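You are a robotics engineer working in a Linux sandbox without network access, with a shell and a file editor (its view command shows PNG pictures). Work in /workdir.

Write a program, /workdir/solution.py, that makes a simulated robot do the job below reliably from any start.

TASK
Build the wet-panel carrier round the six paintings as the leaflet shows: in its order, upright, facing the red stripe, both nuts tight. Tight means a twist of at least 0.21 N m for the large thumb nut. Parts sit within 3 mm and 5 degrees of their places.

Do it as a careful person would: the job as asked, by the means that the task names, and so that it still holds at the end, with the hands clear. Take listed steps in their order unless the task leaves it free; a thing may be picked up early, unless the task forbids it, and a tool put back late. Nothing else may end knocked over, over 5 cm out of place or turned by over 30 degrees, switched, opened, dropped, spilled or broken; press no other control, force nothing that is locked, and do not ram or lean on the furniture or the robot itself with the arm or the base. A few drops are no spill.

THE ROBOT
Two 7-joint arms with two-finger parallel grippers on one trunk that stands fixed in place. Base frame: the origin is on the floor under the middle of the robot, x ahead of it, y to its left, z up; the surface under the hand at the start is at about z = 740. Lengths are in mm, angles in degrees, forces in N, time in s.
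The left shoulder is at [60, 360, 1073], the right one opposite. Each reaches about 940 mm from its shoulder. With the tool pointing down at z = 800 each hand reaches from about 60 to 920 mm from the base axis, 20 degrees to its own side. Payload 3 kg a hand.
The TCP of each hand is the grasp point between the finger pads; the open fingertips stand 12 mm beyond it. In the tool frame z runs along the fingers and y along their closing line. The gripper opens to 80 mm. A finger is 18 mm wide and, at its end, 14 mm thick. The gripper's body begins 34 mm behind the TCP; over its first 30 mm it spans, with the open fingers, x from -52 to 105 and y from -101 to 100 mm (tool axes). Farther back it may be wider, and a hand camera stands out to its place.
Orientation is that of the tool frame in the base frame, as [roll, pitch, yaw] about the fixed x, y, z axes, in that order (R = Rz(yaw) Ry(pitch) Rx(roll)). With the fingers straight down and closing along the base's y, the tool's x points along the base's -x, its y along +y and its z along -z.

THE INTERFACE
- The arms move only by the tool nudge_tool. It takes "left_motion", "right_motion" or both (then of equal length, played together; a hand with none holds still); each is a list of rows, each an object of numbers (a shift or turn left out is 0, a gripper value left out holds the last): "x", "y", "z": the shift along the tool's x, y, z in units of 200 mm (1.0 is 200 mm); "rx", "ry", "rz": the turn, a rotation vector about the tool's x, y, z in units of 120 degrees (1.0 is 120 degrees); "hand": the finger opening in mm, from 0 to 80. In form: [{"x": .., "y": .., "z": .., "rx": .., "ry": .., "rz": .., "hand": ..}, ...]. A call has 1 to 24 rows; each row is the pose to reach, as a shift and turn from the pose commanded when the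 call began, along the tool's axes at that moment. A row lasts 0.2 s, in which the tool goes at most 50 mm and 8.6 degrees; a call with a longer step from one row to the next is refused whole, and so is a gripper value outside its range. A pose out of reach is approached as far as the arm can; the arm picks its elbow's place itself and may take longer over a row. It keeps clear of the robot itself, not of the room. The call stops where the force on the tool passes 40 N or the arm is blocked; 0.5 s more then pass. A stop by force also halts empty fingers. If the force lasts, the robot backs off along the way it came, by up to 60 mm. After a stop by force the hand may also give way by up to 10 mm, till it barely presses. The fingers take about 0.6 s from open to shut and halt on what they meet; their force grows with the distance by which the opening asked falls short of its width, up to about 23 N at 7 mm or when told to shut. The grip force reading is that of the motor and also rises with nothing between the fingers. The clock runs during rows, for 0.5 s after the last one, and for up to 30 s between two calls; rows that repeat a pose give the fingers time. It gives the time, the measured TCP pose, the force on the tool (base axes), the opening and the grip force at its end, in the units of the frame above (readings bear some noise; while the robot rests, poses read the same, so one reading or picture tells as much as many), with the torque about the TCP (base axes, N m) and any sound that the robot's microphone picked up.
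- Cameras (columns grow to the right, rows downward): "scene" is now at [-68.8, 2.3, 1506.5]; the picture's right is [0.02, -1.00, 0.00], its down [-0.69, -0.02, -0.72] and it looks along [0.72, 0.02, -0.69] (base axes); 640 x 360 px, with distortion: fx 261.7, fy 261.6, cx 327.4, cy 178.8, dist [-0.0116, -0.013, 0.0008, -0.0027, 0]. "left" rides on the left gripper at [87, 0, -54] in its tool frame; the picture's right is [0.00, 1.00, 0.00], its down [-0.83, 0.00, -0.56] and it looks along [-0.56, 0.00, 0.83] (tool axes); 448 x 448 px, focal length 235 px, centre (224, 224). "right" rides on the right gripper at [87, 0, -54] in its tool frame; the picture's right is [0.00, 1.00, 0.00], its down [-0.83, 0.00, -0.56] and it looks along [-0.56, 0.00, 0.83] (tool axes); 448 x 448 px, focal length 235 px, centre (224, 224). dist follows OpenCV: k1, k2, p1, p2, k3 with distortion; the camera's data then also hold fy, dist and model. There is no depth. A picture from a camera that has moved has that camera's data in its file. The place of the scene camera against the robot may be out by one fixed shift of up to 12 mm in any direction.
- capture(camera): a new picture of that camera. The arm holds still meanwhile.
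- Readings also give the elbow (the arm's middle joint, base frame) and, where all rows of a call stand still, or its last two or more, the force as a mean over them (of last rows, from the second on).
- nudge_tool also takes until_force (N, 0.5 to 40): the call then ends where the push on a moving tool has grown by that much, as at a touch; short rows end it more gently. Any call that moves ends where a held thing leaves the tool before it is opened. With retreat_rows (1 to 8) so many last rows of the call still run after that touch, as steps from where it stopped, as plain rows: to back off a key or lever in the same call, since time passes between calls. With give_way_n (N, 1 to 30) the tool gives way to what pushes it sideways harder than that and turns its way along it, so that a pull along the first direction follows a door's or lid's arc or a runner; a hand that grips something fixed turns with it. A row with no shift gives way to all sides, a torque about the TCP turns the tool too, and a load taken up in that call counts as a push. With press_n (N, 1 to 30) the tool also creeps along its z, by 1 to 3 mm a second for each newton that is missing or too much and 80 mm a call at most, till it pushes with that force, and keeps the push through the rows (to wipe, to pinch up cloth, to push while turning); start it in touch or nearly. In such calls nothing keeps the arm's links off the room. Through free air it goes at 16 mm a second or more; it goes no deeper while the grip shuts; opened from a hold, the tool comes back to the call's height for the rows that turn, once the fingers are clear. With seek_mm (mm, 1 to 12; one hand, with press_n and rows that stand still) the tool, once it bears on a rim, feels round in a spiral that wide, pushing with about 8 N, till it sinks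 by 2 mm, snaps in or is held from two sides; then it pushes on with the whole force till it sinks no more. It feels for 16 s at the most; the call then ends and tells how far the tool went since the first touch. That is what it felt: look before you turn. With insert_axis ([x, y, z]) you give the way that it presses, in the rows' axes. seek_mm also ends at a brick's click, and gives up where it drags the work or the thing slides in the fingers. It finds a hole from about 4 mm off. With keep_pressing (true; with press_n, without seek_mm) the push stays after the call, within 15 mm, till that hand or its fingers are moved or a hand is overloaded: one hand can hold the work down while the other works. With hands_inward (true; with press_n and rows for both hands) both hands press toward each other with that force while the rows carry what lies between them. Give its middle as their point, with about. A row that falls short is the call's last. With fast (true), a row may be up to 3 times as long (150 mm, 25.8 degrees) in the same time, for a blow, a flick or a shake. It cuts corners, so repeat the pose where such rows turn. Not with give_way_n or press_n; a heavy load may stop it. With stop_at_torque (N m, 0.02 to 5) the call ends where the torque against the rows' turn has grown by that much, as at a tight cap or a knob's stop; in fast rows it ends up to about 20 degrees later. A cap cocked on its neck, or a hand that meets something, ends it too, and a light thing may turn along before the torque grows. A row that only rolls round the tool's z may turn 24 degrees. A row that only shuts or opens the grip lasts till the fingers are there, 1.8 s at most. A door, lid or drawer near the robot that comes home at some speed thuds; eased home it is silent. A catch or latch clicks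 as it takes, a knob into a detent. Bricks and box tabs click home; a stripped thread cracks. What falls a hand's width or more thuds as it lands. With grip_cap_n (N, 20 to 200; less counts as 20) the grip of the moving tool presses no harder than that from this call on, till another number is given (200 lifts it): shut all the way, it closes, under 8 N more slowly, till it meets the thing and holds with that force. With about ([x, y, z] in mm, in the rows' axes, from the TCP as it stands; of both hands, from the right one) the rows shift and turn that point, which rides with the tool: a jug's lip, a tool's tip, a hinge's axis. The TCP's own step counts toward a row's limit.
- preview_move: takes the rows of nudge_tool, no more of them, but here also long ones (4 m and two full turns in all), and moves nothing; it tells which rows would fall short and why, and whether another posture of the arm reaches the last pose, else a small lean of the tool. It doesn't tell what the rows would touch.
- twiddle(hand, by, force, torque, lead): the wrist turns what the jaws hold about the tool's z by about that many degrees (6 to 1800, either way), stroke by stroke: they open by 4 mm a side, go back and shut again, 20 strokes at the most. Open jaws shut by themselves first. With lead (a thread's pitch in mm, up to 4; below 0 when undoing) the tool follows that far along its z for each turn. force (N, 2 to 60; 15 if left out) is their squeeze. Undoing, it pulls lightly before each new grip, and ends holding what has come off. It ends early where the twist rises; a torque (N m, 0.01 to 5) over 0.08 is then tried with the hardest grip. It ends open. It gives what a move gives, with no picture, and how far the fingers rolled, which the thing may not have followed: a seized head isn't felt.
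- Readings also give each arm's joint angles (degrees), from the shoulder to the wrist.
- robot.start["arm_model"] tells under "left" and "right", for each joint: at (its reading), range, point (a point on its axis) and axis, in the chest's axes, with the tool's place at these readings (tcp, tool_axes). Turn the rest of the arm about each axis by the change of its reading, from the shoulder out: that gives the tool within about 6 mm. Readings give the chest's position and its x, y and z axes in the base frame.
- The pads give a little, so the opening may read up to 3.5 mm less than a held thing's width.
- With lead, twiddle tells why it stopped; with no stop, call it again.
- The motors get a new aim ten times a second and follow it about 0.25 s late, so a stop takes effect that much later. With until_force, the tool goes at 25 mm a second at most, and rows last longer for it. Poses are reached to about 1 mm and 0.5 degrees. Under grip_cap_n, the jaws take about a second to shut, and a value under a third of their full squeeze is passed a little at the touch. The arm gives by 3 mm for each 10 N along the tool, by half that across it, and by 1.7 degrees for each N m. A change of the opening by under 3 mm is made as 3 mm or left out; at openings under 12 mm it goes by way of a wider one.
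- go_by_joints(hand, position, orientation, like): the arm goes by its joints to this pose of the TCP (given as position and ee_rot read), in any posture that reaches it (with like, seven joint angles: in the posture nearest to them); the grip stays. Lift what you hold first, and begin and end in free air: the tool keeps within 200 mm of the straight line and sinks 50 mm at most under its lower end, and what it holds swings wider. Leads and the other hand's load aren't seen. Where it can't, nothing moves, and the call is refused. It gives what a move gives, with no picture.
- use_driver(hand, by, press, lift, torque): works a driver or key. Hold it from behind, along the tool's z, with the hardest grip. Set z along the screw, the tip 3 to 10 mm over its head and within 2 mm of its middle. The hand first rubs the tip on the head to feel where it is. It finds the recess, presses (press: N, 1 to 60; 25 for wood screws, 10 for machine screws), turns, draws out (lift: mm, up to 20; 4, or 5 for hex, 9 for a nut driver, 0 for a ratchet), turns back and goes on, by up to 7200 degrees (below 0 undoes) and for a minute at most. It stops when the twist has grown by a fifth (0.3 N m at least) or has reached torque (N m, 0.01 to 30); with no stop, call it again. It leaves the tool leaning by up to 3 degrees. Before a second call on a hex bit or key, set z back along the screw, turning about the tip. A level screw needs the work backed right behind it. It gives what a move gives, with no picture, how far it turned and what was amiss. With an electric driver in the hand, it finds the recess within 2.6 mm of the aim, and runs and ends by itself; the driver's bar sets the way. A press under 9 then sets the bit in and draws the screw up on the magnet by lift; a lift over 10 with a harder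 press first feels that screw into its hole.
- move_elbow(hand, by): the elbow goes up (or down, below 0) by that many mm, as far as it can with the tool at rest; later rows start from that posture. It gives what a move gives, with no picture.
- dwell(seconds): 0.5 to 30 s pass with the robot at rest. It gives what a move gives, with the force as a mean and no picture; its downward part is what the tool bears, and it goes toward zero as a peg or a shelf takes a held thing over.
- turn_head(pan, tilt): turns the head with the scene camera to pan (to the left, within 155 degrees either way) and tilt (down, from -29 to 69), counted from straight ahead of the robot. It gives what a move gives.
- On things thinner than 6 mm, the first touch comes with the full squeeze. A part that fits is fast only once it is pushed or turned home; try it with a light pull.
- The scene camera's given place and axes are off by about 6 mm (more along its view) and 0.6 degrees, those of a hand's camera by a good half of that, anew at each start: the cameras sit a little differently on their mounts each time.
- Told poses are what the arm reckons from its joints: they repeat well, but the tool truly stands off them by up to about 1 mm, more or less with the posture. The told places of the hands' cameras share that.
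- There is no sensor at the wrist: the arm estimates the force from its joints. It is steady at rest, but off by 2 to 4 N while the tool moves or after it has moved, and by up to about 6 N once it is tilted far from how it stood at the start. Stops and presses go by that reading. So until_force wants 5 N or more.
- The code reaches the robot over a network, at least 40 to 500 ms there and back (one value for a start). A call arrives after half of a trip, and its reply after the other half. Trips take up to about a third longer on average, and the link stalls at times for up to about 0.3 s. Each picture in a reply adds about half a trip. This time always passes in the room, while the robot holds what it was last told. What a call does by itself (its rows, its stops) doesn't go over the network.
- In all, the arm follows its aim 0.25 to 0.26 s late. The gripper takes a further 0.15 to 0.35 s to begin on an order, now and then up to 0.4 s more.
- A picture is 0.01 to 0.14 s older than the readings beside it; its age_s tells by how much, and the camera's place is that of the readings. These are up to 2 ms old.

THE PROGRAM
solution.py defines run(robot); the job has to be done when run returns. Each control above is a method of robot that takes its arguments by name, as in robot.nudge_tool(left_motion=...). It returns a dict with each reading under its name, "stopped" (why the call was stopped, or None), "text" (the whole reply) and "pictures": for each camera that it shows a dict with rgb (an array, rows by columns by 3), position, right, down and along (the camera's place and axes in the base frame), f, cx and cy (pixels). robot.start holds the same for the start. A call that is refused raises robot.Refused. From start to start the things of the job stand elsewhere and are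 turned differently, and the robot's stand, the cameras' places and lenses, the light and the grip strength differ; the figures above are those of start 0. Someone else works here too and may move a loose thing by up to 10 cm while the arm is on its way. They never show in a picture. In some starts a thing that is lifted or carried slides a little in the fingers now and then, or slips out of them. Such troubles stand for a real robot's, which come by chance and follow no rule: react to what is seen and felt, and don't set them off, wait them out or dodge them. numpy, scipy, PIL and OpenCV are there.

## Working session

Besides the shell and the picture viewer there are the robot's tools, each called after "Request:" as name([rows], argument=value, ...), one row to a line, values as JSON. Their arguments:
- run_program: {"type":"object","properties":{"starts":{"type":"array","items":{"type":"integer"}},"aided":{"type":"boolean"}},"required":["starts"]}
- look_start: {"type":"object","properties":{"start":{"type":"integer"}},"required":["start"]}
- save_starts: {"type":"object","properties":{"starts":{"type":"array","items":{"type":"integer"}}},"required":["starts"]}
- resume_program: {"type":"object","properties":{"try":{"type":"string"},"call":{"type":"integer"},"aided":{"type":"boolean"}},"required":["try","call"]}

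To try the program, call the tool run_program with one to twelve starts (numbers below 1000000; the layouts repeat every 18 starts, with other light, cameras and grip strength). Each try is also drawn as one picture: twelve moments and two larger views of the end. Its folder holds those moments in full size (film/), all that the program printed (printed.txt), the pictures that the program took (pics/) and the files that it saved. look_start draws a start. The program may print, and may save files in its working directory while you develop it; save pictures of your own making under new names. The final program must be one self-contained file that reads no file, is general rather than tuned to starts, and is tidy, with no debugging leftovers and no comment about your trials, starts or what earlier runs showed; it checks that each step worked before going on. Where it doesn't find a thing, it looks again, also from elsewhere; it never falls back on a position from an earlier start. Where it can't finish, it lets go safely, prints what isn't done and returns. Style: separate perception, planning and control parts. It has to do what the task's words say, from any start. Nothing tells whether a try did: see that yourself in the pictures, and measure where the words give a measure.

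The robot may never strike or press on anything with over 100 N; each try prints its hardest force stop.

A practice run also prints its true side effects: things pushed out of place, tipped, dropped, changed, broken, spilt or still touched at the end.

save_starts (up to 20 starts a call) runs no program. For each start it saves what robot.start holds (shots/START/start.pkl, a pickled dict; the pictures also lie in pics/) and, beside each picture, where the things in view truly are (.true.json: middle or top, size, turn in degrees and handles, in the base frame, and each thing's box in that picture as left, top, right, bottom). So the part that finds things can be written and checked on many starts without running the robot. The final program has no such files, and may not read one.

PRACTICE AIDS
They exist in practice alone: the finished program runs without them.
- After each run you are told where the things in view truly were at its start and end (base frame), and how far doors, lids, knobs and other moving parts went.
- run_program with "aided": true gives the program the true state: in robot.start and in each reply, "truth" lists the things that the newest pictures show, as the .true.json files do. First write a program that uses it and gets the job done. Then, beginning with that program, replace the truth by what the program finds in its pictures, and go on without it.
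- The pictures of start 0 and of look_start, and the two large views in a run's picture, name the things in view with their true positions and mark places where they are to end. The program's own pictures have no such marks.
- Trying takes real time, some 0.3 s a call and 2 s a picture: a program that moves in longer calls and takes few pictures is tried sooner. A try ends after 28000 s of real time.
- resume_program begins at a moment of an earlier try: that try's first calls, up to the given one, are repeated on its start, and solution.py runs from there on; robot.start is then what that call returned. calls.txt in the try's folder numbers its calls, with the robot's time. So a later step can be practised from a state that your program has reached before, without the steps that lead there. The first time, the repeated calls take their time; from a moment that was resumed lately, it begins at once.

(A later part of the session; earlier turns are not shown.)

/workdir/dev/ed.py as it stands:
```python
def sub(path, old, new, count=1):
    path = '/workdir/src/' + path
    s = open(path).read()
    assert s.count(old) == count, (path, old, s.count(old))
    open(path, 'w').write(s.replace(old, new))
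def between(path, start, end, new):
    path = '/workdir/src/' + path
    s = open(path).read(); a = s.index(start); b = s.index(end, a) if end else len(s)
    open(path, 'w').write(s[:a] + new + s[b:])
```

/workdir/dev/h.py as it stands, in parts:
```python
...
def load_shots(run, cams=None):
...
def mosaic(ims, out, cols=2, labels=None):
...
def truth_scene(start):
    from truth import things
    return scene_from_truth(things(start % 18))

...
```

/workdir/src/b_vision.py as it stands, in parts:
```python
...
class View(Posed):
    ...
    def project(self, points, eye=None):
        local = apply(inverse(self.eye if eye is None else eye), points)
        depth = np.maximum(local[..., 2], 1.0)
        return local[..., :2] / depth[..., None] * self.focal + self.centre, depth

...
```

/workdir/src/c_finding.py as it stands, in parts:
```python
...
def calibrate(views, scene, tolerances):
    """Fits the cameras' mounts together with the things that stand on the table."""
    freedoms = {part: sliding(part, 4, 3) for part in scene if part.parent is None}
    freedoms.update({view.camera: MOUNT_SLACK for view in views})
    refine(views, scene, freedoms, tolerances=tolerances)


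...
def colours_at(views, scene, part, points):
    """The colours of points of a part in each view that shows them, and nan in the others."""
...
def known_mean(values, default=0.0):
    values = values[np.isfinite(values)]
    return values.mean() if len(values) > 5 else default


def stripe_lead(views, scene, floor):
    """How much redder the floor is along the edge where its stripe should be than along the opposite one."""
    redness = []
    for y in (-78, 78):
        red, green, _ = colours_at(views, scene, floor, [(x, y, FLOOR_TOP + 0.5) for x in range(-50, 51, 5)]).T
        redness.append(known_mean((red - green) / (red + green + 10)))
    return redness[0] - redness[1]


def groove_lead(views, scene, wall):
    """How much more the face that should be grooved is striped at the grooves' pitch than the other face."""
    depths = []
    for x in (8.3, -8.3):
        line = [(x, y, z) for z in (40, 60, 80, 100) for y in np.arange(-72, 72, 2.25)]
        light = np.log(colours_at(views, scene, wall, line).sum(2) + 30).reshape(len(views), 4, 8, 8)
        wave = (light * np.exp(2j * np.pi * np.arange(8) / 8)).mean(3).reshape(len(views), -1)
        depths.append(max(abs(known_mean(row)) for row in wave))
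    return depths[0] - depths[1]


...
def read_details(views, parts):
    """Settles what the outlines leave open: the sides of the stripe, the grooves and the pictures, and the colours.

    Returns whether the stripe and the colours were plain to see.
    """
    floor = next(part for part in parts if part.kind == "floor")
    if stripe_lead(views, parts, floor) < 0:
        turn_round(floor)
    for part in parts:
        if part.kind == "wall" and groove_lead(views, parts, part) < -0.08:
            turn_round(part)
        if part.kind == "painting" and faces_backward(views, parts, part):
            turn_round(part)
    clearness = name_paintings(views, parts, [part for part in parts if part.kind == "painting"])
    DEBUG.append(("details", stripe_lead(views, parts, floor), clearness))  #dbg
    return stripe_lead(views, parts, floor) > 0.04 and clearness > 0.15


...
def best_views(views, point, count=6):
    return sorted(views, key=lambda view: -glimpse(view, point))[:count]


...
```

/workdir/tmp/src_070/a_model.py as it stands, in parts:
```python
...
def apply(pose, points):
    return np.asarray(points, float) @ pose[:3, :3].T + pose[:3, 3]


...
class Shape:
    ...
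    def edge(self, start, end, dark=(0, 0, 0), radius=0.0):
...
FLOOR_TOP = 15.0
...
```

View /workdir/tmp/m1.png

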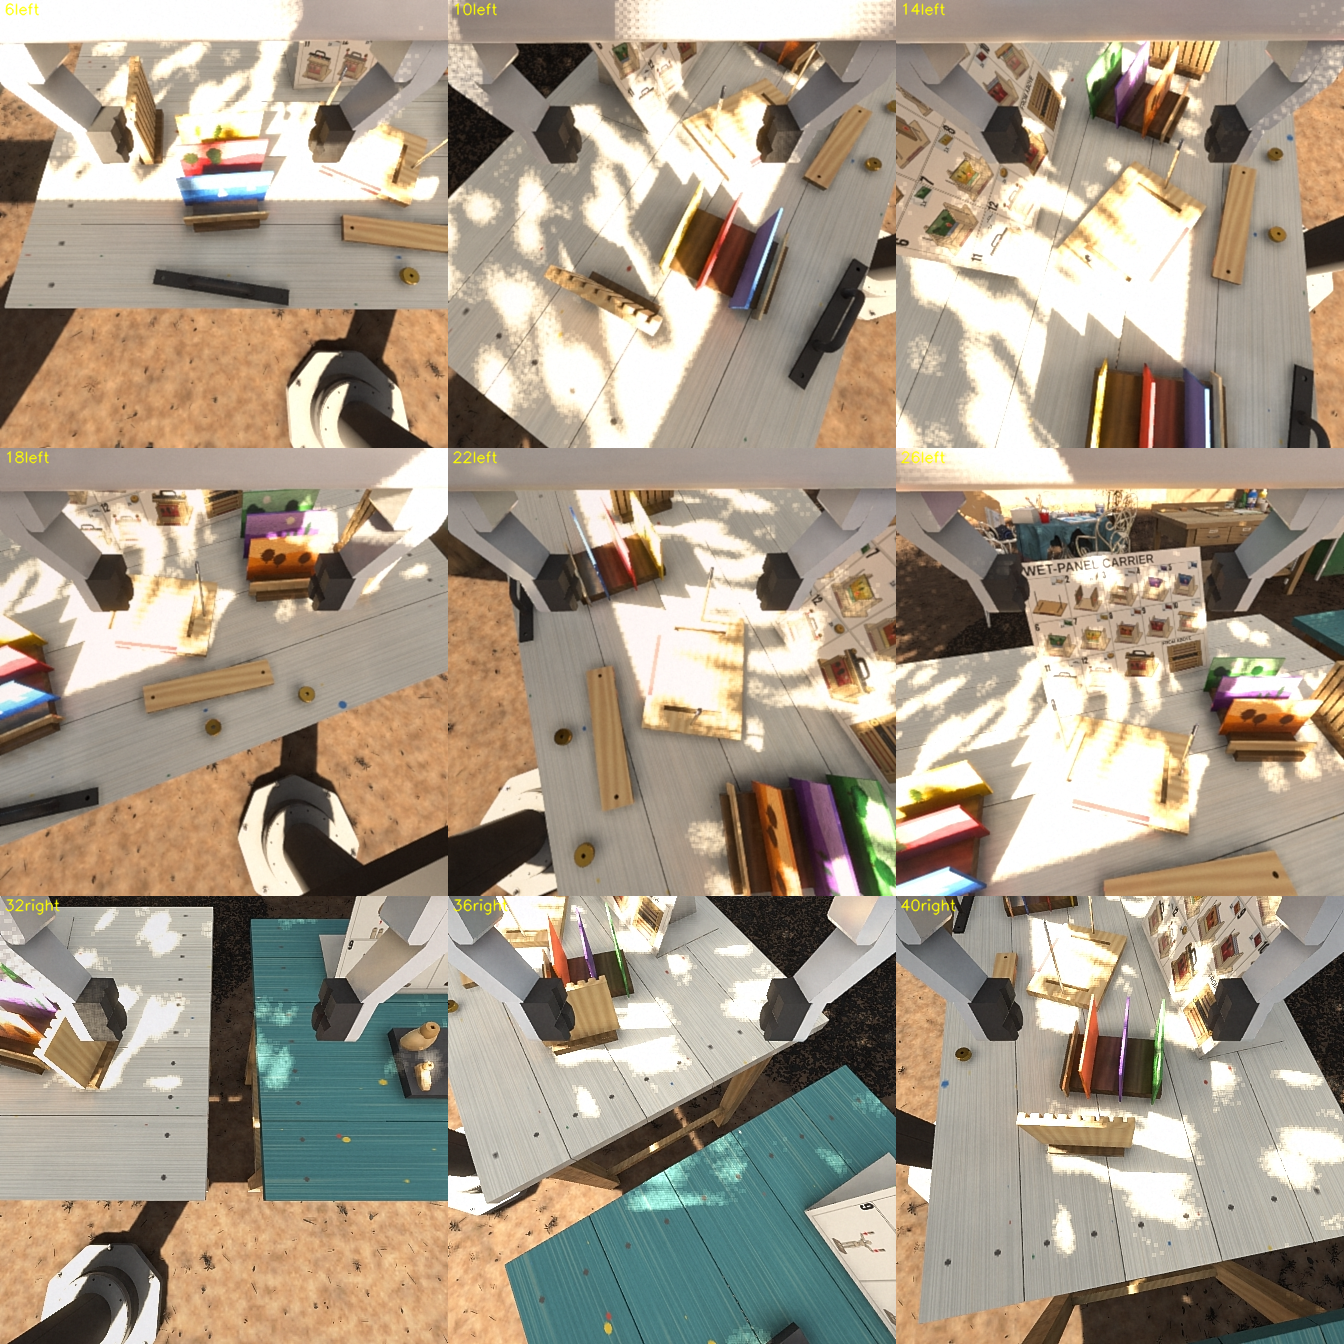

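```bash
cd /workdir/dev; sed -n 40,100p h.py; cat > t150.py <<'EOF'
from h import *
def lead2(views, scene, floor, c=25, inner=69):
    leads=[]
    for side in (-1,1):
        rows=[]
        for y in (78,inner):
            red,green,blue=colours_at(views,scene,floor,[(x,side*y,FLOOR_TOP+0.5) for x in range(-50,51,5)]).T
            rows.append((red-green)/(np.abs(red-blue)+c))
        leads.append(known_mean(rows[0]-rows[1]))
    return leads
seen=set(); out=[]
for R in sorted(glob.glob('/workdir/runs/0[4-9]*_start*'))[::-1]:
    s=int(R.split('start')[1].split('_')[0])
    if s in seen or not os.path.exists(R+'/shots.pkl'): continue
    try: V,cams=load_shots(R)
    except Exception as e: continue
    if len(V)<12 or int(V[0].tag)>8: continue
    seen.add(s); V=V[:12]
    sc=truth_scene(s); fl=[p for p in sc if p.kind=='floor'][0]
    calibrate(V,[p for p in sc if p.kind in('floor','bar','handle')],(7,5,4,3,2,1))
    a=stripe_lead(V,sc,fl); b=lead2(V,sc,fl); out.append((b[0]-b[1],a,b,s))
for o in sorted(out,key=lambda o:o[0])[:14]: print('%d new %.2f (%.2f %.2f) old %.2f'%(o[3],o[0],*o[2],o[1]))
print(len(out),np.percentile([o[0] for o in out],[0,10,50,90]),np.percentile([o[1] for o in out],[0,10,50,90]),np.percentile([o[2][1] for o in out],[0,10,50,90,100]))
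EOF
time python t150.py
```

```text
    im = cv2.resize(im, None, fx=scale, fy=scale, interpolation=cv2.INTER_CUBIC)
    parts = scene if parts is None else parts
    if parts:
        e = Edges(view, parts, scene, 3)
        if len(e.pixel):
            f, s = e.nearest(np.zeros(len(e.pixel)), 1.0)
            for p, n, ff, ss, w in zip(e.pixel, e.normal, f, s, e.weight):
                t = np.array([n[1], -n[0]]) * 2.0
                ok = ss > 0.4 and abs(ff) < 0.9
                col = (0, 255, 0) if ok else (255, 0, 0) if ss > 0.4 else (0, 0, 255)
                if w <= 0.151: col = (0, 255, 255)
                a, b = ((p - t + .5) * scale - .5) * 16, ((p + t + .5) * scale - .5) * 16
                cv2.line(im, tuple(a.astype(int).tolist()), tuple(b.astype(int).tolist()), col, 1, cv2.LINE_AA, 4)
    if view.camera.name != 'scene': im = im[::-1, ::-1]
    if crop: im = im[crop[1] * scale:crop[3] * scale, crop[0] * scale:crop[2] * scale]
    return np.ascontiguousarray(im)

def mosaic(ims, out, cols=2, labels=None):
    h = max(i.shape[0] for i in ims); w = max(i.shape[1] for i in ims)
    M = np.zeros((h * ((len(ims) + cols - 1) // cols), w * cols, 3), np.uint8)
    for j, i in enumerate(ims):
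        i = np.ascontiguousarray(i)
        if labels: cv2.putText(i, str(labels[j]), (4, 14), cv2.FONT_HERSHEY_SIMPLEX, 0.5, (255, 255, 0), 1, cv2.LINE_AA)
        M[h * (j // cols):h * (j // cols) + i.shape[0], w * (j % cols):w * (j % cols) + i.shape[1]] = i
    Image.fromarray(M).save(out)

def desc(T):
    e = Rotation.from_matrix(T[:3, :3]).as_euler('xyz', degrees=True)
    return '(%.1f %.1f %.1f | yaw %.2f p %.2f r %.2f)' % (*T[:3, 3], e[2], e[1], e[0])

def edge_report(views, scene, part, select, axis, tol=2.5, label=''):
    """least-squares offset (mm) along a local axis of the pieces chosen by select(local points, normals)"""
    A = []; B = []
    for v in views:
        e = Edges(v, [part], scene, 8)
        if not len(e.pixel): continue
        f, s = e.nearest(np.zeros(len(e.pixel)), tol)
        J = e.jacobian(e.misfit()[1], part)[:, :3]
        ax = axis(e.local) if callable(axis) else np.array(axis, float)
        j = (J * ax).sum(1)
        m = select(e.local) & (s > 0.5) & (e.weight > 0.16) & (abs(j) > 0.5 * np.linalg.norm(J, axis=1))
        A += list(j[m]); B += list(f[m])
    A = np.array(A); B = np.array(B)
    if len(A): print('%-22s n=%3d median %.2f  iqr %.2f' % (label, len(A), np.median(B / A), np.subtract(*np.percentile(B / A, [75, 25]))))
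    else: print(label, 'none')

def truth_scene(start):
    from truth import things
    return scene_from_truth(things(start % 18))

def load_state(path, cams):
    d = pickle.load(open(path, 'rb')); sc = [Part(k, p, par, n) for k, p, par, n in d['parts']]
    for p in sc:
        if isinstance(p.parent, int): p.parent = sc[p.parent]
    for k, p in d['cams'].items(): cams[k].pose = p
    return sc

def plan_view(scene, extra=(), k=0.33, title=''):
    """top view; x up, y left"""
    im = np.full((int(800 * k), int(1400 * k), 3), 255, np.uint8)
    px = lambda P: np.c_[(740 - P[:, 1]) * k, (1080 - P[:, 0]) * k]
196 new 0.09 (0.08 -0.01) old 0.18
183 new 0.15 (0.15 0.00) old 0.14
139 new 0.29 (0.28 -0.01) old 0.28
169 new 0.29 (0.28 -0.01) old 0.32
138 new 0.29 (0.28 -0.01) old 0.23
192 new 0.31 (0.29 -0.02) old 0.33
149 new 0.31 (0.30 -0.01) old 0.31
162 new 0.31 (0.27 -0.04) old 0.38
124 new 0.32 (0.31 -0.01) old 0.33
136 new 0.32 (0.31 -0.02) old 0.35
120 new 0.32 (0.30 -0.02) old 0.29
228 new 0.33 (0.31 -0.02) old 0.31
157 new 0.33 (0.32 -0.01) old 0.34
126 new 0.33 (0.30 -0.03) old 0.43
113 [0.09 0.33 0.41 0.53] [0.02 0.27 0.37 0.42] [-0.06 -0.04 -0.02 -0.01  0.04]
real	1m26.883s
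user	1m13.831s
sys	0m9.232s
```

```bash
cd /workdir/dev; cat > t151.py <<'EOF'
from h import *
exec(open('t150.py').read().split('seen=set')[0].split('from h import *')[1])
ims=[]
for s in (196,183,227):
    R=[r for r in sorted(glob.glob('/workdir/runs/0*_start%d'%s)) if '069' not in r][-1]
    V,cams=load_shots(R); V=V[:12]; sc=truth_scene(s); fl=[p for p in sc if p.kind=='floor'][0]
    calibrate(V,[p for p in sc if p.kind in('floor','bar','handle')],(7,5,4,3,2,1))
    print(R,lead2(V,sc,fl),stripe_lead(V,sc,fl))
    for y in (-78,-69,69,78): print(y,np.nanmean(colours_at(V,sc,fl,[(x,y,FLOOR_TOP+0.5) for x in range(-50,51,5)]),(0,1)))
    for v in best_views(V,apply(fl.pose,(0,-78,15)),3):
        c=v.project(apply(fl.pose,[(0,-40,15)]))[0][0].astype(int); c=np.clip(c,70,378)
        ims.append(cv2.resize(v.rgb[c[1]-70:c[1]+70,c[0]-70:c[0]+70].astype(np.uint8)[::-1,::-1],None,fx=2,fy=2))
mosaic(ims,'../tmp/m1.png',3)
EOF
python t151.py
```

```text
/workdir/runs/064_start196 [np.float32(0.46480128), np.float32(-0.038787093)] 0.39512566
-78 [183.64  66.91  43.43]
-69 [228.4  200.79 140.6 ]
69 [194.79 168.4  116.39]
78 [199.49 179.02 128.49]
/workdir/runs/062_start183 [np.float32(0.14934756), np.float32(0.00039051275)] 0.13930771
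-78 [73.43 44.57 35.62]
-69 [50.8  40.48 36.21]
69 [71.8  58.84 41.97]
78 [85.69 72.09 53.36]
/workdir/runs/071_start227 [np.float32(0.35131797), np.float32(0.0079752635)] 0.018377453
-78 [246.89 211.73 190.21]
-69 [254.71 252.38 250.92]
69 [236.8  212.11 155.28]
78 [233.16 209.08 157.98]
```

View /workdir/tmp/m1.png

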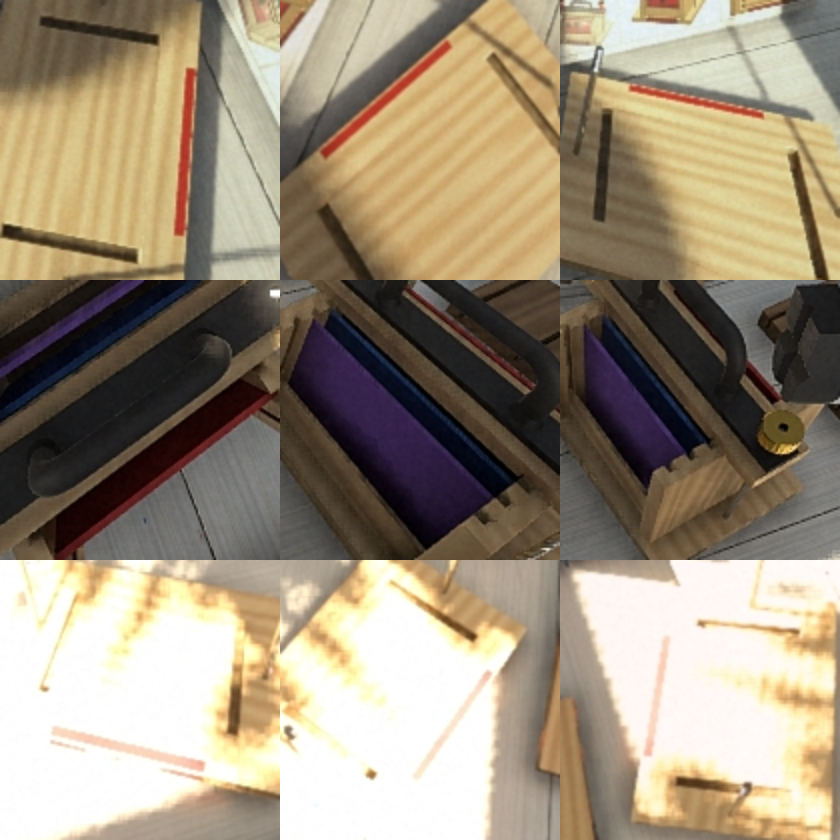

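```bash
cd /workdir/dev; python - <<'EOF'
from ed import *
between('c_finding.py', 'def stripe_lead(', 'def groove_lead(', '''def stripe_lead(views, scene, floor):
    """How much more a band stands out as red from the wood beside it where the stripe should be than at the opposite edge."""
    redness = {}
    for y in (-78, -69, 69, 78):
        red, green, blue = colours_at(views, scene, floor, [(x, y, FLOOR_TOP + 0.5) for x in range(-50, 51, 5)]).T
        redness[y] = (red - green) / (np.abs(red - blue) + 25)
    return known_mean(redness[-78] - redness[-69]) - known_mean(redness[78] - redness[69])


''')
sub('c_finding.py','return stripe_lead(views, parts, floor) > 0.04 and','return stripe_lead(views, parts, floor) > 0.08 and')
EOF
grep -n -A8 'def stripe_lead' ../src/c_finding.py; grep -n -B3 'def groove_lead' ../src/c_finding.py; cd ..; for s in 226 230; do grep -n -i 'force' runs/071_start$s/log.txt | grep -vi 'until\|grown' | cut -c1-260 | head -5; done; dev/r.sh 71 "trouble|pressed" 170 | grep -v '^---.*xx'
```

```text
198:def stripe_lead(views, scene, floor):
199-    """How much more a band stands out as red from the wood beside it where the stripe should be than at the opposite edge."""
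200-    redness = {}
201-    for y in (-78, -69, 69, 78):
202-        red, green, blue = colours_at(views, scene, floor, [(x, y, FLOOR_TOP + 0.5) for x in range(-50, 51, 5)]).T
203-        redness[y] = (red - green) / (np.abs(red - blue) + 25)
204-    return known_mean(redness[-78] - redness[-69]) - known_mean(redness[78] - redness[69])
205-
206-
204-    return known_mean(redness[-78] - redness[-69]) - known_mean(redness[78] - redness[69])
205-
206-
207:def groove_lead(views, scene, wall):
110:      stopped in row 15 (left hand): the force on the tool passed its limit at 40 N (the readings are from after the stop); the commanded pose is now the measured one
153:      stopped in row 6 (left hand): the force on the tool changed by as much as was asked; the commanded pose now lies on the row's line, as far along as the tool got
156:      stopped in row 3 (left hand): the force on the tool changed by as much as was asked; the commanded pose now lies on the row's line, as far along as the tool got
159:      stopped in row 3 (left hand): the force on the tool changed by as much as was asked; the commanded pose now lies on the row's line, as far along as the tool got
171:      stopped in row 5 (left hand): the force on the tool changed by as much as was asked; the commanded pose now lies on the row's line, as far along as the tool got
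84:      stopped in row 6 (left hand): the force on the tool changed by as much as was asked; the commanded pose now lies on the row's line, as far along as the tool got
168:      stopped in row 18 (left hand): the force on the tool changed by as much as was asked; the commanded pose now lies on the row's line, as far along as the tool got
171:      stopped in row 3 (left hand): the force on the tool changed by as much as was asked; the commanded pose now lies on the row's line, as far along as the tool got
231:      stopped in row 18 (right hand): the force on the tool changed by as much as was asked; the commanded pose now lies on the row's line, as far along as the tool got
234:      stopped in row 3 (right hand): the force on the tool changed by as much as was asked; the commanded pose now lies on the row's line, as far along as the tool got
--- 071_start209: The carrier is built and both nuts are tight.
!!!! trouble the nut isn't where it was ['assemble', 'take', 'close_on', 'sight']
--- 071_start221: The carrier is built and both nuts are tight.
--- 071_start222: The carrier is built and both nuts are tight.
--- 071_start223: The carrier is built and both nuts are tight.
--- 071_start224: The carrier is built and both nuts are tight.
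--- 071_start225: The carrier is built and both nuts are tight.
--- 071_start226: The carrier is built and both nuts are tight.
pressed blue painting 0.3
pressed yellow painting 0.5
--- 071_start227: Not done: all steps
!!!! trouble can't make out the colours ['survey']
!!!! trouble can't make out the colours ['survey']
--- 071_start228: The carrier is built and both nuts are tight.
!!!! trouble the right hand was stopped on its way ['prepare', 'put_aside', 'set_down', 'reach', 'travel', 'move']
!!!! trouble the left hand was stopped on its way ['assemble', 'take_guard', 'reach', 'travel', 'move']
!!!! trouble the right hand was stopped on its way ['assemble', 'seat_panel', 'reach', 'travel', 'move']
pressed red painting 0.3
!!!! trouble the right hand was stopped on its way ['assemble', 'seat_on_rods', 'reach', 'travel', 'move']
!!!! trouble the right hand was stopped on its way ['assemble', 'seat_on_rods', 'reach', 'travel', 'move']
--- 071_start229: The carrier is built and both nuts are tight.
pressed blue painting 0.2
!!!! trouble the bar has been moved ['assemble', 'take', 'close_on', 'check_loose']
!!!! trouble the bar has been moved ['assemble', 'take', 'close_on', 'check_loose']
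pressed red painting 0.3
--- 071_start230: The carrier is built and both nuts are tight.
!!!! trouble the left hand was stopped on its way ['assemble', 'take', 'close_on', 'reach', 'travel', 'swing']
--- 071_start231: The carrier is built and both nuts are tight.
!!!! trouble the fingers missed the nut ['assemble', 'take', 'close_on']
```

```bash
cd /workdir; for s in 226 230; do n=$(grep -n 'passed its limit' runs/071_start$s/log.txt | head -1 | cut -d: -f1); sed -n "$((n-7)),$((n+5))p" runs/071_start$s/log.txt | cut -c1-230; echo; done; cat src/f_control.py
```

```text
  #110 go_by l 0 {'like': array([24., 31.,  0., 95.,  0., 55., 96.])} [683.8, 85.0, 942.8] [180.0, -0.1, -107.9] F [-0.5, 1.1, -0.2] M [-0.37, 0.11, 0.1] gap 30.5 q [23 31  0 94  0 55 96] t 178.7 
  #111 nudge l 1  [683.8, 84.9, 942.8] [180.0, -0.1, -107.9] F [-0.5, 1.2, -0.1] M [-0.39, 0.13, 0.08] gap 36.5 q [23 31  0 94  0 55 96] t 179.9 
  #113 capture left shot 23
N sight floor base [ 0.4  0.1 -0. ] own  [  0.82 163.55] T d[ 0.5  0.7 -0.5] yaw -0.1 tilt 0
  #114 nudge l 9 {'until_force': 14.0} [683.5, 84.9, 907.9] [180.0, -0.1, -107.9] F [-2.4, 0.3, -1.1] M [-0.01, -0.12, 0.2] gap 36.5 q [23 33  0 96  0 51 96] t 183.7 
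  #115 nudge l 7 {'until_force': 9.0} [683.8, 84.6, 883.2] [-179.9, -0.1, -107.9] F [-3.9, 0.9, 0.7] M [-0.29, -0.47, 0.06] gap 36.5 q [24 36  0 96  0 49 96] t 185.7 
  #116 nudge l 1  [683.8, 84.9, 883.4] [180.0, -0.1, -107.9] F [-1.9, 0.1, -0.1] M [-0.08, -0.3, -0.03] gap 5.6 q [24 36  0 96  0 49 96] t 186.8 
  #117 nudge l 15 {'until_force': 20.0} [626.1, 67.7, 883.7] [180.0, 0.0, -107.8] F [-2.5, -0.2, 1.2] M [-0.1, -0.16, 0.07] gap 5.5 q [ 27  29   1 108   0  44 100] t 190.4 stopped in row 15 (left hand): the force on the tool passe
      stopped in row 15 (left hand): the force on the tool passed its limit at 40 N (the readings are from after the stop); the commanded pose is now the measured one
  #118 nudge l 1  [626.6, 67.5, 883.5] [180.0, 0.0, -107.8] F [-4.1, 0.7, 2.5] M [-0.05, -0.19, 0.23] gap 5.5 q [ 27  29   1 108   0  44 100] t 191.2 
  #119 nudge l 1  [626.9, 68.0, 882.5] [180.0, 0.0, -107.8] F [-1.4, 1.4, 0.6] M [-0.25, -0.17, -0.06] gap 30.5 q [ 27  29   1 108   0  44 100] t 192.4 
  #120 nudge l 5  [626.4, 68.1, 942.6] [-179.9, 0.0, -107.8] F [-0.8, -0.2, -1.0] M [-0.21, -0.13, -0.22] gap 30.5 q [ 27  23   1 106   0  50 100] t 194.0 
  #122 capture left shot 24

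  #571 nudge r 1  [557.0, 50.2, 897.1] [179.9, -0.1, -165.1] F [0.6, -1.0, -1.2] M [0.12, 0.13, 0.09] gap 37.5 q [ 38  28   2 106  -1  46  25] t 982.1 
  #572 nudge r 3  [557.0, 50.2, 936.8] [179.9, 0.0, -165.1] F [0.0, -2.4, -3.0] M [0.25, 0.12, 0.11] gap 37.5 q [ 38  25   2 105  -1  50  25] t 983.5 
N == choice nut left 0.4 (0, 0) call 572
=== dump c572 at call 572
  #573 nudge r 1  [557.6, 50.1, 976.7] [179.9, -0.1, -165.1] F [1.3, 0.5, -2.5] M [-0.3, 0.05, 0.06] gap 37.5 q [ 38  22   2 103  -1  55  25] t 984.7 
  #574 go_by r 0 {'like': array([-44., -32.,   0., 146.,  -0.,  66., -44.])} [329.4, -620.2, 1100.0] [179.9, -0.2, -180.0] F [0.5, -0.3, -2.0] M [0.19, 0.17, -0.01] gap 37.5 q [-42 -32  -2 146  -1  67 -43] t 988.1 
  #575 nudge r 1  [329.9, -620.1, 1100.1] [179.9, -0.2, -180.0] F [0.5, -0.2, -1.9] M [0.21, 0.21, 0.04] gap 37.5 q [-42 -32  -2 146  -1  67 -43] t 989.2 
  #576 go_by l 0 {'like': array([54., 38.,  0., 89.,  0., 52., 54.])} [598.6, 87.7, 930.9] [175.2, -5.7, -172.8] F [-0.8, 0.1, 1.1] M [-0.24, 0.09, -0.03] gap 23.0 q [ 26  22   1 108  -2  57  35] t 992.3 stopped (left hand): the f
      stopped (left hand): the force on the tool passed its limit at 40 N (the readings are from after the stop); the commanded pose is now the measured one
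N !!!! trouble the left hand was stopped on its way ['assemble', 'take', 'close_on', 'reach', 'travel', 'swing']
  #577 nudge l 1  [598.2, 88.3, 931.5] [175.1, -5.3, -173.1] F [-0.7, 1.2, -0.4] M [-0.23, 0.03, 0.03] gap 33.0 q [ 26  22   1 108  -2  57  35] t 993.7 
  #578 nudge l 4 {'until_force': 20.0} [598.0, 88.2, 962.1] [175.1, -5.3, -173.1] F [-0.1, 2.0, -0.9] M [-0.34, 0.01, -0.12] gap 33.0 q [ 26  20   1 107  -2  60  35] t 995.8 
  #579 nudge r 1  [329.7, -620.3, 1100.2] [179.9, -0.2, -180.0] F [1.4, -1.2, -1.9] M [0.14, 0.27, 0.02] gap 47.6 q [-42 -32  -2 145  -1  67 -43] t 997.2 



# =====================================================================================
# Control
# =====================================================================================

class Trouble(Exception):
    """A step didn't go as planned."""


class Missing(Trouble):
    """A thing isn't where it was last seen."""


class Arms:
    """Moves the two hands and keeps their latest readings."""

    ROWS = 22

    def __init__(self, robot):
        self.robot = robot
        chest = np.eye(4)
        chest[:3, :3], chest[:3, 3] = np.transpose(robot.start["chest axes"]), robot.start["chest position"]
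        self.linkages = {hand: Linkage(robot.start["arm_model"][hand], chest) for hand in HANDS}
        self.aims = {}
        self._read(robot.start)
        self.cameras = {hand: Camera(hand, told_mount(self.tools[hand], robot.start["pictures"][hand])) for hand in HANDS}

    def _read(self, reply):
        self.reply, self.stopped = reply, bool(reply.get("stopped"))
        self.tools = {hand: frame(*reply[hand + "_position"], *reply[hand + "_ee_rot"][::-1]) for hand in HANDS}
        self.gaps = {hand: reply[hand + "_finger_gap"] for hand in HANDS}
        self.angles = {hand: np.array(reply[hand + "_joint angles"], float) for hand in HANDS}
        for hand, tool in self.tools.items():
            miss = to_twist(inverse(self.aims.get(hand, tool)) @ tool)
            if hand not in self.aims or np.linalg.norm(miss[:3]) > 3 or np.linalg.norm(miss[3:]) > 1:
                self.aims[hand] = tool

    def _nudge(self, hand, poses, gap=None, **options):
        rows = []
        for pose in poses:
            values = to_twist(inverse(self.aims[hand]) @ pose) / [200, 200, 200, 120, 120, 120]
            rows.append(dict(zip(("x", "y", "z", "rx", "ry", "rz"), map(float, values))))
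            if gap is not None:
                rows[-1]["hand"] = float(gap)
        reply = self.robot.nudge_tool(**{hand + "_motion": rows}, **options)
        start, self.aims[hand] = self.aims[hand], poses[-1]
        self._read(reply)
        if self.stopped or "press_n" in options:
            self.aims[hand] = self.tools[hand]
        if self.stopped and "until_force" in options:
            line = poses[-1][:3, 3] - start[:3, 3]
            share = (self.tools[hand][:3, 3] - start[:3, 3]) @ line / max(line @ line, 1e-6)
            self.aims[hand] = blend(hand, start, poses[-1], np.clip(share, 0, 1))

    def follow(self, hand, poses, step=45.0, turn=7.5, gap=None, **options):
        """Takes the tool through the poses. False if a stop ended the move."""
        rows = way(hand, [self.aims[hand]] + list(poses), step, turn)
        while rows:
            batch, rows = rows[:self.ROWS], rows[self.ROWS:]
            self._nudge(hand, batch, gap, **options)
            if self.stopped:
                return False
            if rows and self.aims[hand] is not batch[-1]:
                if np.linalg.norm(to_twist(inverse(self.aims[hand]) @ batch[-1]) * [1, 1, 1, 3, 3, 3]) > 20:
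                    raise Trouble(f"the {hand} hand fell short")
                rows[:1] = way(hand, [self.aims[hand], rows[0]], step, turn)
        return True

    def move(self, hand, *poses, **options):
        """A move through free air, which has to arrive."""
        if not self.follow(hand, poses, **options):
            raise Trouble(f"the {hand} hand was stopped on its way")
        if np.linalg.norm(self.tools[hand][:3, 3] - poses[-1][:3, 3]) > 6:
            raise Trouble(f"the {hand} hand fell short")

    def swing(self, hand, pose, posture):
        """A move by the joints. False if the robot refuses it."""
        angles = Rotation.from_matrix(pose[:3, :3]).as_euler("xyz", degrees=True)
        try:
            reply = self.robot.go_by_joints(hand=hand, position=pose[:3, 3].tolist(), orientation=angles.tolist(),
                                            like=posture.tolist())
        except self.robot.Refused:
            return False
        self.aims[hand] = pose
        self._read(reply)
        if self.stopped:
            raise Trouble(f"the {hand} hand was stopped on its way")
        return True

    def travel(self, room, goal, gap=None):
        """Takes a hand to a pose anywhere in its reach."""
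        hand = room.hand
        if room.spare(goal, gap) < 0:
            raise Trouble(f"there is no room for the {hand} hand")
        if np.abs(to_twist(inverse(self.aims[hand]) @ goal) / [8, 8, 8, 1, 1, 1]).max() < 12:
            if room.clear(way(hand, [self.aims[hand], goal], 15.0, 10.0), min(room.spare(goal) - 2, 15)):
                return self.move(hand, goal, gap=gap)
        for first, last, posture in room.routes(self.aims[hand], goal, self.linkages[hand], self.angles[hand]):
            if np.abs(first - self.aims[hand]).max() > 2:
                self.move(hand, first)
            if posture is None:
                self.move(hand, last)
            if posture is None or self.swing(hand, last, posture):
                return self.move(hand, goal, gap=gap)
        raise Trouble(f"the {hand} hand has no clear way")

    def feel(self, hand, pose, force=6.0, step=4.0):
        """Moves gently toward a pose. True if the tool met something first."""
        return not self.follow(hand, [pose], step=step, turn=2.0, until_force=force)

    def settle(self, hand, pose, point=(0, 0, 0), tolerance=0.25, tries=8):
        """Brings a point of the tool over its goal. The joints land in small steps, so the aim is varied till one fits."""
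        aim = pose
        for attempt in range(tries):
            self.move(hand, raised(aim, 1.2 * (attempt % 2)), step=15.0, turn=3.0)
            miss = (apply(self.tools[hand], point) - apply(pose, point)) * [1, 1, 0]
            if np.linalg.norm(miss) < tolerance:
                break
            aim = frame(*(-0.6 * miss)) @ aim
        self.aims[hand] = self.tools[hand]

    def press_down(self, hand, depth, force=8.0, step=1.5):
        """Lowers the tool by a depth, and follows where a chamfer leads it aside. Returns the depth left to go."""
        bottom = self.tools[hand][2, 3] - depth
        for _ in range(5):
            before = self.tools[hand][2, 3]
            if not self.feel(hand, raised(self.aims[hand], bottom - self.aims[hand][2, 3]), force, step):
                break
            if before - self.tools[hand][2, 3] < 0.7:
                break
            aside = (self.tools[hand][:3, 3] - self.aims[hand][:3, 3]) * [1, 1, 0]
            self.follow(hand, [frame(*aside) @ self.aims[hand]])
        return self.tools[hand][2, 3] - bottom

    def seek(self, hand):
        """Feels round for a hole while pressing lightly."""
        self._nudge(hand, [self.aims[hand]] * 3, press_n=6.0, seek_mm=4.0)

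    def twiddle(self, hand, angle):
        """Screws what lies between the fingers down by an angle. True if the twist rose first."""
        self._read(self.robot.twiddle(hand=hand, by=angle, force=10.0, lead=1.0))
        self.aims[hand] = self.tools[hand]
        return self.stopped

    def grip(self, hand, gap):
        self._nudge(hand, [self.aims[hand]], gap)

    def rest(self, seconds=0.5):
        self._read(self.robot.dwell(seconds=seconds))

    def picture(self, name):
        self.rest()
        picture = self.robot.capture(camera=name)["pictures"][name]
        return View(self.cameras[name], picture, self.tools, self.gaps)
```

```bash
cd /workdir; cat src/d_geometry.py; sed -n '/^class Room/,/^def \|^class [A-QS-Z]/p' src/e_planning.py; n=$(grep -n 'passed its limit' runs/071_start230/log.txt | head -1 | cut -d: -f1); head -$n runs/071_start230/log.txt | grep -E ' (nudge|go_by) l' | tail -3 | cut -c1-200; grep -n '^ *576\|^576' runs/071_start230/calls.txt | cut -c1-400
```

```text
# =====================================================================================
# Planning: reach and clearance
# =====================================================================================

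SIDE = {"left": 1.0, "right": -1.0}
DOWN = np.diag([-1.0, 1.0, -1.0, 1.0])


def tool_pose(x, y, z, yaw=0.0, lean=0.0):
    """A tool that points down. At yaw 0 its camera looks along x; a lean lowers the camera's side."""
    return frame(x, y, z, yaw, -lean) @ DOWN


PARK = {hand: tool_pose(330, 620 * SIDE[hand], 1100) for hand in HANDS}
TRUNK = [(-200, -200, 0), (150, 200, 1000)]


def shoulder(hand):
    return np.array([60.0, 360.0 * SIDE[hand], 1073.0])


def swing_and_yaw(hand, pose):
    """The tool's lean as a rotation vector, and its yaw counted the way round that the wrist allows."""
    axis = np.cross(-Z, pose[:3, 2])
    swing = unit(axis + 1e-12) * np.degrees(np.arctan2(np.linalg.norm(axis), -pose[2, 2]))
    yaw = yaw_of(from_twist(np.r_[0, 0, 0, -swing]) @ pose @ DOWN)
    away = pose[:3, 3] - shoulder(hand)
    middle = np.degrees(np.arctan2(away[1], away[0])) - 45 * SIDE[hand]
    return swing, middle + wrap(yaw - middle)


def forearm(hand, pose):
    """The wrist's middle and the way from it to the flange, with the elbow up."""
    along = pose[:3, 2]
    flange = pose[:3, 3] - 207 * along
    heading = unit((flange - shoulder(hand)) * [1, 1, 0]) - 0.45 * Z
    outward = unit(heading - (heading @ along) * along)
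    return flange - 88 * outward, outward, unit(heading)


def reach_left(hand, pose):
    """How much is to spare at the nearest of the arm's limits, in mm; a degree of a joint counts as 3.

    A stretched arm rolls its tool farther than the wrist alone can, by swinging its elbow aside.
    """
    wrist, outward, heading = forearm(hand, pose)
    along = pose[:3, 2]
    stretch = np.linalg.norm(wrist - shoulder(hand))
    roll = np.degrees(np.arctan2(-pose[:3, 1] @ outward, -pose[:3, 0] @ outward))
    bend = np.degrees(np.arccos(heading @ along))
    beyond = abs(wrap(roll + 45 * SIDE[hand])) - 160
    rolling = min(max(stretch - 470, 0) / 6, 24) - beyond
    return min(719 - stretch - 1.5 * max(beyond, 0), stretch - 230, 3 * rolling, 3 * (bend - 12))


def blend(hand, start, end, share):
    """A pose on the straight way between two poses of a tool."""
    (swing0, yaw0), (swing1, yaw1) = swing_and_yaw(hand, start), swing_and_yaw(hand, end)
    if np.linalg.norm(to_twist(inverse(start) @ end)[3:]) < 25:
        yaw1 = yaw0 + wrap(yaw1 - yaw0)
    place = start[:3, 3] + share * (end[:3, 3] - start[:3, 3])
    return from_twist(np.r_[place, swing0 + share * (swing1 - swing0)]) @ frame(yaw=yaw0 + share * (yaw1 - yaw0)) @ DOWN


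def way(hand, poses, step, turn):
    """Poses along the given ones, at most a step and a turn apart; the first is left out."""
    result = []
    for start, end in zip(poses, poses[1:]):
        sample = np.abs(to_twist(inverse(start) @ blend(hand, start, end, 0.01))) * 100
        count = int(np.ceil(max(np.linalg.norm(sample[:3]) / step, np.linalg.norm(sample[3:]) / turn, 1e-3)))
        result += [blend(hand, start, end, (k + 1) / count) for k in range(count)]
    return result


class Linkage:
    """The joints of one arm."""

    def __init__(self, model, chest):
        self.at, self.limits = np.array(model["at"]), np.array(model["range"])
        self.points, self.axes = apply(chest, model["point"]), unit(np.array(model["axis"]) @ chest[:3, :3].T)
        tool = np.eye(4)
        tool[:3, :3], tool[:3, 3] = Rotation.from_matrix(np.transpose(model["tool_axes"])).as_matrix(), model["tcp"]
        self.tool = chest @ tool

    def forward(self, angles):
        """The tool's pose at these joint angles, and its shift and turn for a degree of each joint."""
        turns = Rotation.from_rotvec(self.axes * (angles - self.at)[:, None], degrees=True).as_matrix()
        chain, points, axes = np.eye(4), [], []
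        for turn, point, axis in zip(turns, self.points, self.axes):
            points.append(apply(chain, point))
            axes.append(chain[:3, :3] @ axis)
            chain = chain @ np.r_[np.c_[turn, point - turn @ point], [[0, 0, 0, 1]]]
        pose = chain @ self.tool
        return pose, np.c_[np.radians(np.cross(axes, pose[:3, 3] - np.array(points))), axes].T

    def easy_posture(self, hand, pose):
        """The joint angles for a pose, with the elbow as nearly above the line from shoulder to wrist as the roll allows."""
        angles = np.array([0.0, 10, 0, 115, 0, 55, 0])
        for goal in way(hand, [self.forward(angles)[0], pose], 150.0, 25.0) + [pose] * 4:
            self._approach(angles, goal, fixed=2)
        excess = angles[6] - np.clip(angles[6], self.limits[6, 0] + 1, self.limits[6, 1] - 1)
        for share in [1 / 8] * 8 + [0] * 3 if excess else []:
            angles[6] -= share * excess
            self._approach(angles, pose, fixed=6)
        return np.clip(angles, *self.limits.T)

    def leeway(self, hand, pose):
        """How many degrees the joints keep from their limits, the wrist from being straight and the elbow from sinking aside."""
        angles = self.easy_posture(hand, pose)
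        if np.linalg.norm(to_twist(inverse(self.forward(angles)[0]) @ pose)) > 1:
            return -np.inf
        limits = min((angles - self.limits[:, 0]).min(), (self.limits[:, 1] - angles).min())
        return min(limits, angles[5] - 10, angles[3] - 20, 25 - abs(angles[2]))

    def _approach(self, angles, goal, fixed):
        now, rates = self.forward(angles)
        miss = np.r_[goal[:3, 3] - now[:3, 3], to_twist(goal @ inverse(now))[3:]]
        rates[:, fixed] = 0
        angles += np.linalg.solve(rates.T @ rates + 0.001 * np.eye(7), rates.T @ miss)


class Solids:
    """Boxes placed in the room."""

    def __init__(self, placed):
        placed = list(placed) or [(frame(z=-1000), np.zeros((1, 2, 3)))]
        self.middle = np.concatenate([apply(pose, boxes.mean(1)) for pose, boxes in placed])
        self.half = np.concatenate([(boxes[:, 1] - boxes[:, 0]) / 2 for _, boxes in placed])
        self.axes = np.concatenate([np.tile(pose[:3, :3].T, (len(boxes), 1, 1)) for pose, boxes in placed])

    @classmethod
    def of_parts(cls, parts, tools=None):
        return cls((part.world(tools), part.shape.hull) for part in parts)

    def lowest(self):
        return (self.middle[:, 2] - (np.abs(self.axes[:, :, 2]) * self.half).sum(1)).min()

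    def gap_to(self, other):
        return self.gaps_to(other).min()

    def gaps_to(self, other, enough=60.0):
        """The gap to each box of other solids, never taken too large and no larger than enough; below 0 they overlap."""
        offset, gaps = other.middle[None] - self.middle[:, None], np.full(len(other.middle), enough)
        radii = np.linalg.norm(self.half, axis=1)[:, None] + np.linalg.norm(other.half, axis=1)
        i, j = np.nonzero(np.linalg.norm(offset, axis=2) < radii + enough)
        if not len(i):
            return gaps
        mine, theirs = self.axes[i], other.axes[j]
        crossed = np.cross(mine[:, :, None], theirs[:, None]).reshape(-1, 9, 3)
        size = np.linalg.norm(crossed, axis=2, keepdims=True)
        tests = np.concatenate([mine, theirs, crossed / np.maximum(size, 1e-3)], axis=1)
        spans = [(np.abs(tests @ axes.transpose(0, 2, 1)) * half[:, None]).sum(2)
                 for axes, half in ((mine, self.half[i]), (theirs, other.half[j]))]
        apart = np.abs((tests * offset[i, j][:, None]).sum(2)) - spans[0] - spans[1]
        apart[:, 6:][size[..., 0] < 1e-3] = -1e3
        np.minimum.at(gaps, j, apart.max(1))
        return gaps


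def arm_boxes(hand, pose):
    """The wrist and the forearm, roughly."""
    wrist = forearm(hand, pose)[0]
    line = wrist - shoulder(hand)
    length = np.clip(np.linalg.norm(line), 200, 718)
    ahead = (length ** 2 + 327 ** 2 - 393 ** 2) / (2 * length)
    rise = np.arctan2(line[2], np.hypot(*line[:2])) - np.arctan2(np.sqrt(327 ** 2 - ahead ** 2), length - ahead)
    link = frame(*wrist, np.degrees(np.arctan2(line[1], line[0])), -np.degrees(rise))
    return [(pose, np.array([[(-50, -50, -290), (50, 50, -215)]], float)),
            (link, np.array([[(-393, -70, -55), (55, 70, 55)]], float))]


def other(hand):
    return HANDS[1 - HANDS.index(hand)]


class Room:
    """What one hand, and what it holds, has to keep clear of."""

    def __init__(self, hand, parts, tools, gaps, front=None):
        """The table is taken to be endless, unless the x of its front edge is given."""
        self.hand, self.gap = hand, gaps[hand]
        self.load = [part for part in parts if part.holder == hand]
        self.things = Solids.of_parts([part for part in parts if part.holder is None])
        self.table = front and Solids([(frame(), np.array([[(front, -2000, 0), (2000, 2000, TABLE)], TRUNK]))])
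        second, pose = other(hand), tools[other(hand)]
        self.neighbour = Solids([(pose, finger_boxes(gaps[second])), (pose, PALM_BOXES)] + arm_boxes(second, pose)
                                + [(part.world(tools), part.shape.hull) for part in parts if part.holder == second])

    def spare(self, pose, gap=None, loaded=True):
        """The room left at a pose from the things, from the other arm less a margin, and from the well-known table."""
        placed = [(pose, finger_boxes(self.gap if gap is None else gap)), (pose, PALM_BOXES)]
        placed += [(part.world({self.hand: pose}), part.shape.hull) for part in self.load if loaded]
        solids = Solids(placed + arm_boxes(self.hand, pose))
        height = solids.lowest() - TABLE
        table = min(10 * height, height + 10)
        if self.table and table < 60:
            table = max(table, solids.gap_to(self.table))
        return min(solids.gap_to(self.things), solids.gap_to(self.neighbour) - 10, table)

    def clear(self, poses, wanted):
        return all(self.spare(pose) >= wanted for pose in poses)

    def routes(self, start, goal, linkage, angles):
        """Ways to a goal over the top of things, the lowest first: a rise, a swing and a descent.

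        Each is given as the two poses aloft and the joint angles to swing to, or None for a straight swing.
        """
        near = min(self.spare(start) - 2, self.spare(goal) - 2, 15.0)
        for margin, by_joints in ((35.0, True), (25.0, False), (12.0, True), (5.0, False)):
            for height in np.arange(min(start[2, 3], goal[2, 3]), 1200, 40):
                first, last = self._aloft(start, height), self._aloft(goal, height)
                posture = linkage.easy_posture(self.hand, last) if by_joints else None
                if by_joints:
                    shares = np.linspace(0, 1, int(np.abs(posture - angles).max() / 4) + 3)
                    leaving = angles + linkage.easy_posture(self.hand, first) - linkage.easy_posture(self.hand, start)
                    swing = [linkage.forward(leaving + share * (posture - leaving))[0] for share in shares]
                else:
                    swing = way(self.hand, [first, last], 25.0, 10.0)
                ends = way(self.hand, [start, first], 15.0, 10.0) + way(self.hand, [goal, last], 15.0, 10.0)
                if self.clear(swing, margin) and self.clear(ends, min(near, margin)):
                    yield first, last, posture
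                    break

    def _aloft(self, pose, height):
        """The pose raised to a height and, if need be, drawn in toward the shoulder."""
        pose = raised(pose, max(height - pose[2, 3], 0))
        line = forearm(self.hand, pose)[0] - shoulder(self.hand)
        return frame(*(-unit(line * [1, 1, 0]) * 1.2 * max(np.linalg.norm(line) - 712, 0))) @ pose


def look_pose(target, distance, heading, elevation):
    """The tool pose from which its camera looks at a point, with that heading and from that angle above."""
    pose = tool_pose(0, 0, 0, heading, 55.8 - elevation)
    eye = pose @ CAMERA_MOUNT
    pose[:3, 3] = np.asarray(target) - distance * eye[:3, 2] - eye[:3, 3]
    return pose


def viewpoints(room, target, heading):
    """Tool poses from which the hand can look at a point with about that heading, the best first."""
    choices = itertools.product((0, -18, 18, -36, 36), enumerate((240, 290, 340)), enumerate((52, 65, 40, 78)))
    for off, (_, distance), (_, elevation) in sorted(choices, key=lambda c: abs(c[0]) / 20 + c[1][0] + c[2][0]):
        pose = look_pose(target, distance, heading + off, elevation)
        if reach_left(room.hand, pose) > 15 and pose[0, 3] > 280 and room.spare(pose, 80) > 45:
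            yield pose
  #545 go_by l 0 {'like': array([-44., -32.,   0., 146.,   0.,  67., -44.])} [329.8, 619.9, 1099.6] [-179.9, -0.1, 180.0] F [0.3, 0.0, 1.3] M [-0.08, 0.08, 0.06] gap 26.0 q [-42 -32  -2 146  -1  67 -4
  #546 nudge l 1  [330.3, 619.7, 1099.7] [-179.9, -0.2, 179.8] F [0.6, 0.4, 1.1] M [-0.06, 0.11, 0.07] gap 26.0 q [-42 -32  -2 146  -1  67 -43] t 941.1 
  #576 go_by l 0 {'like': array([54., 38.,  0., 89.,  0., 52., 54.])} [598.6, 87.7, 930.9] [175.2, -5.7, -172.8] F [-0.8, 0.1, 1.1] M [-0.24, 0.09, -0.03] gap 23.0 q [ 26  22   1 108  -2  57  35] t 99
576:576 992.3 s go_by_joints
```

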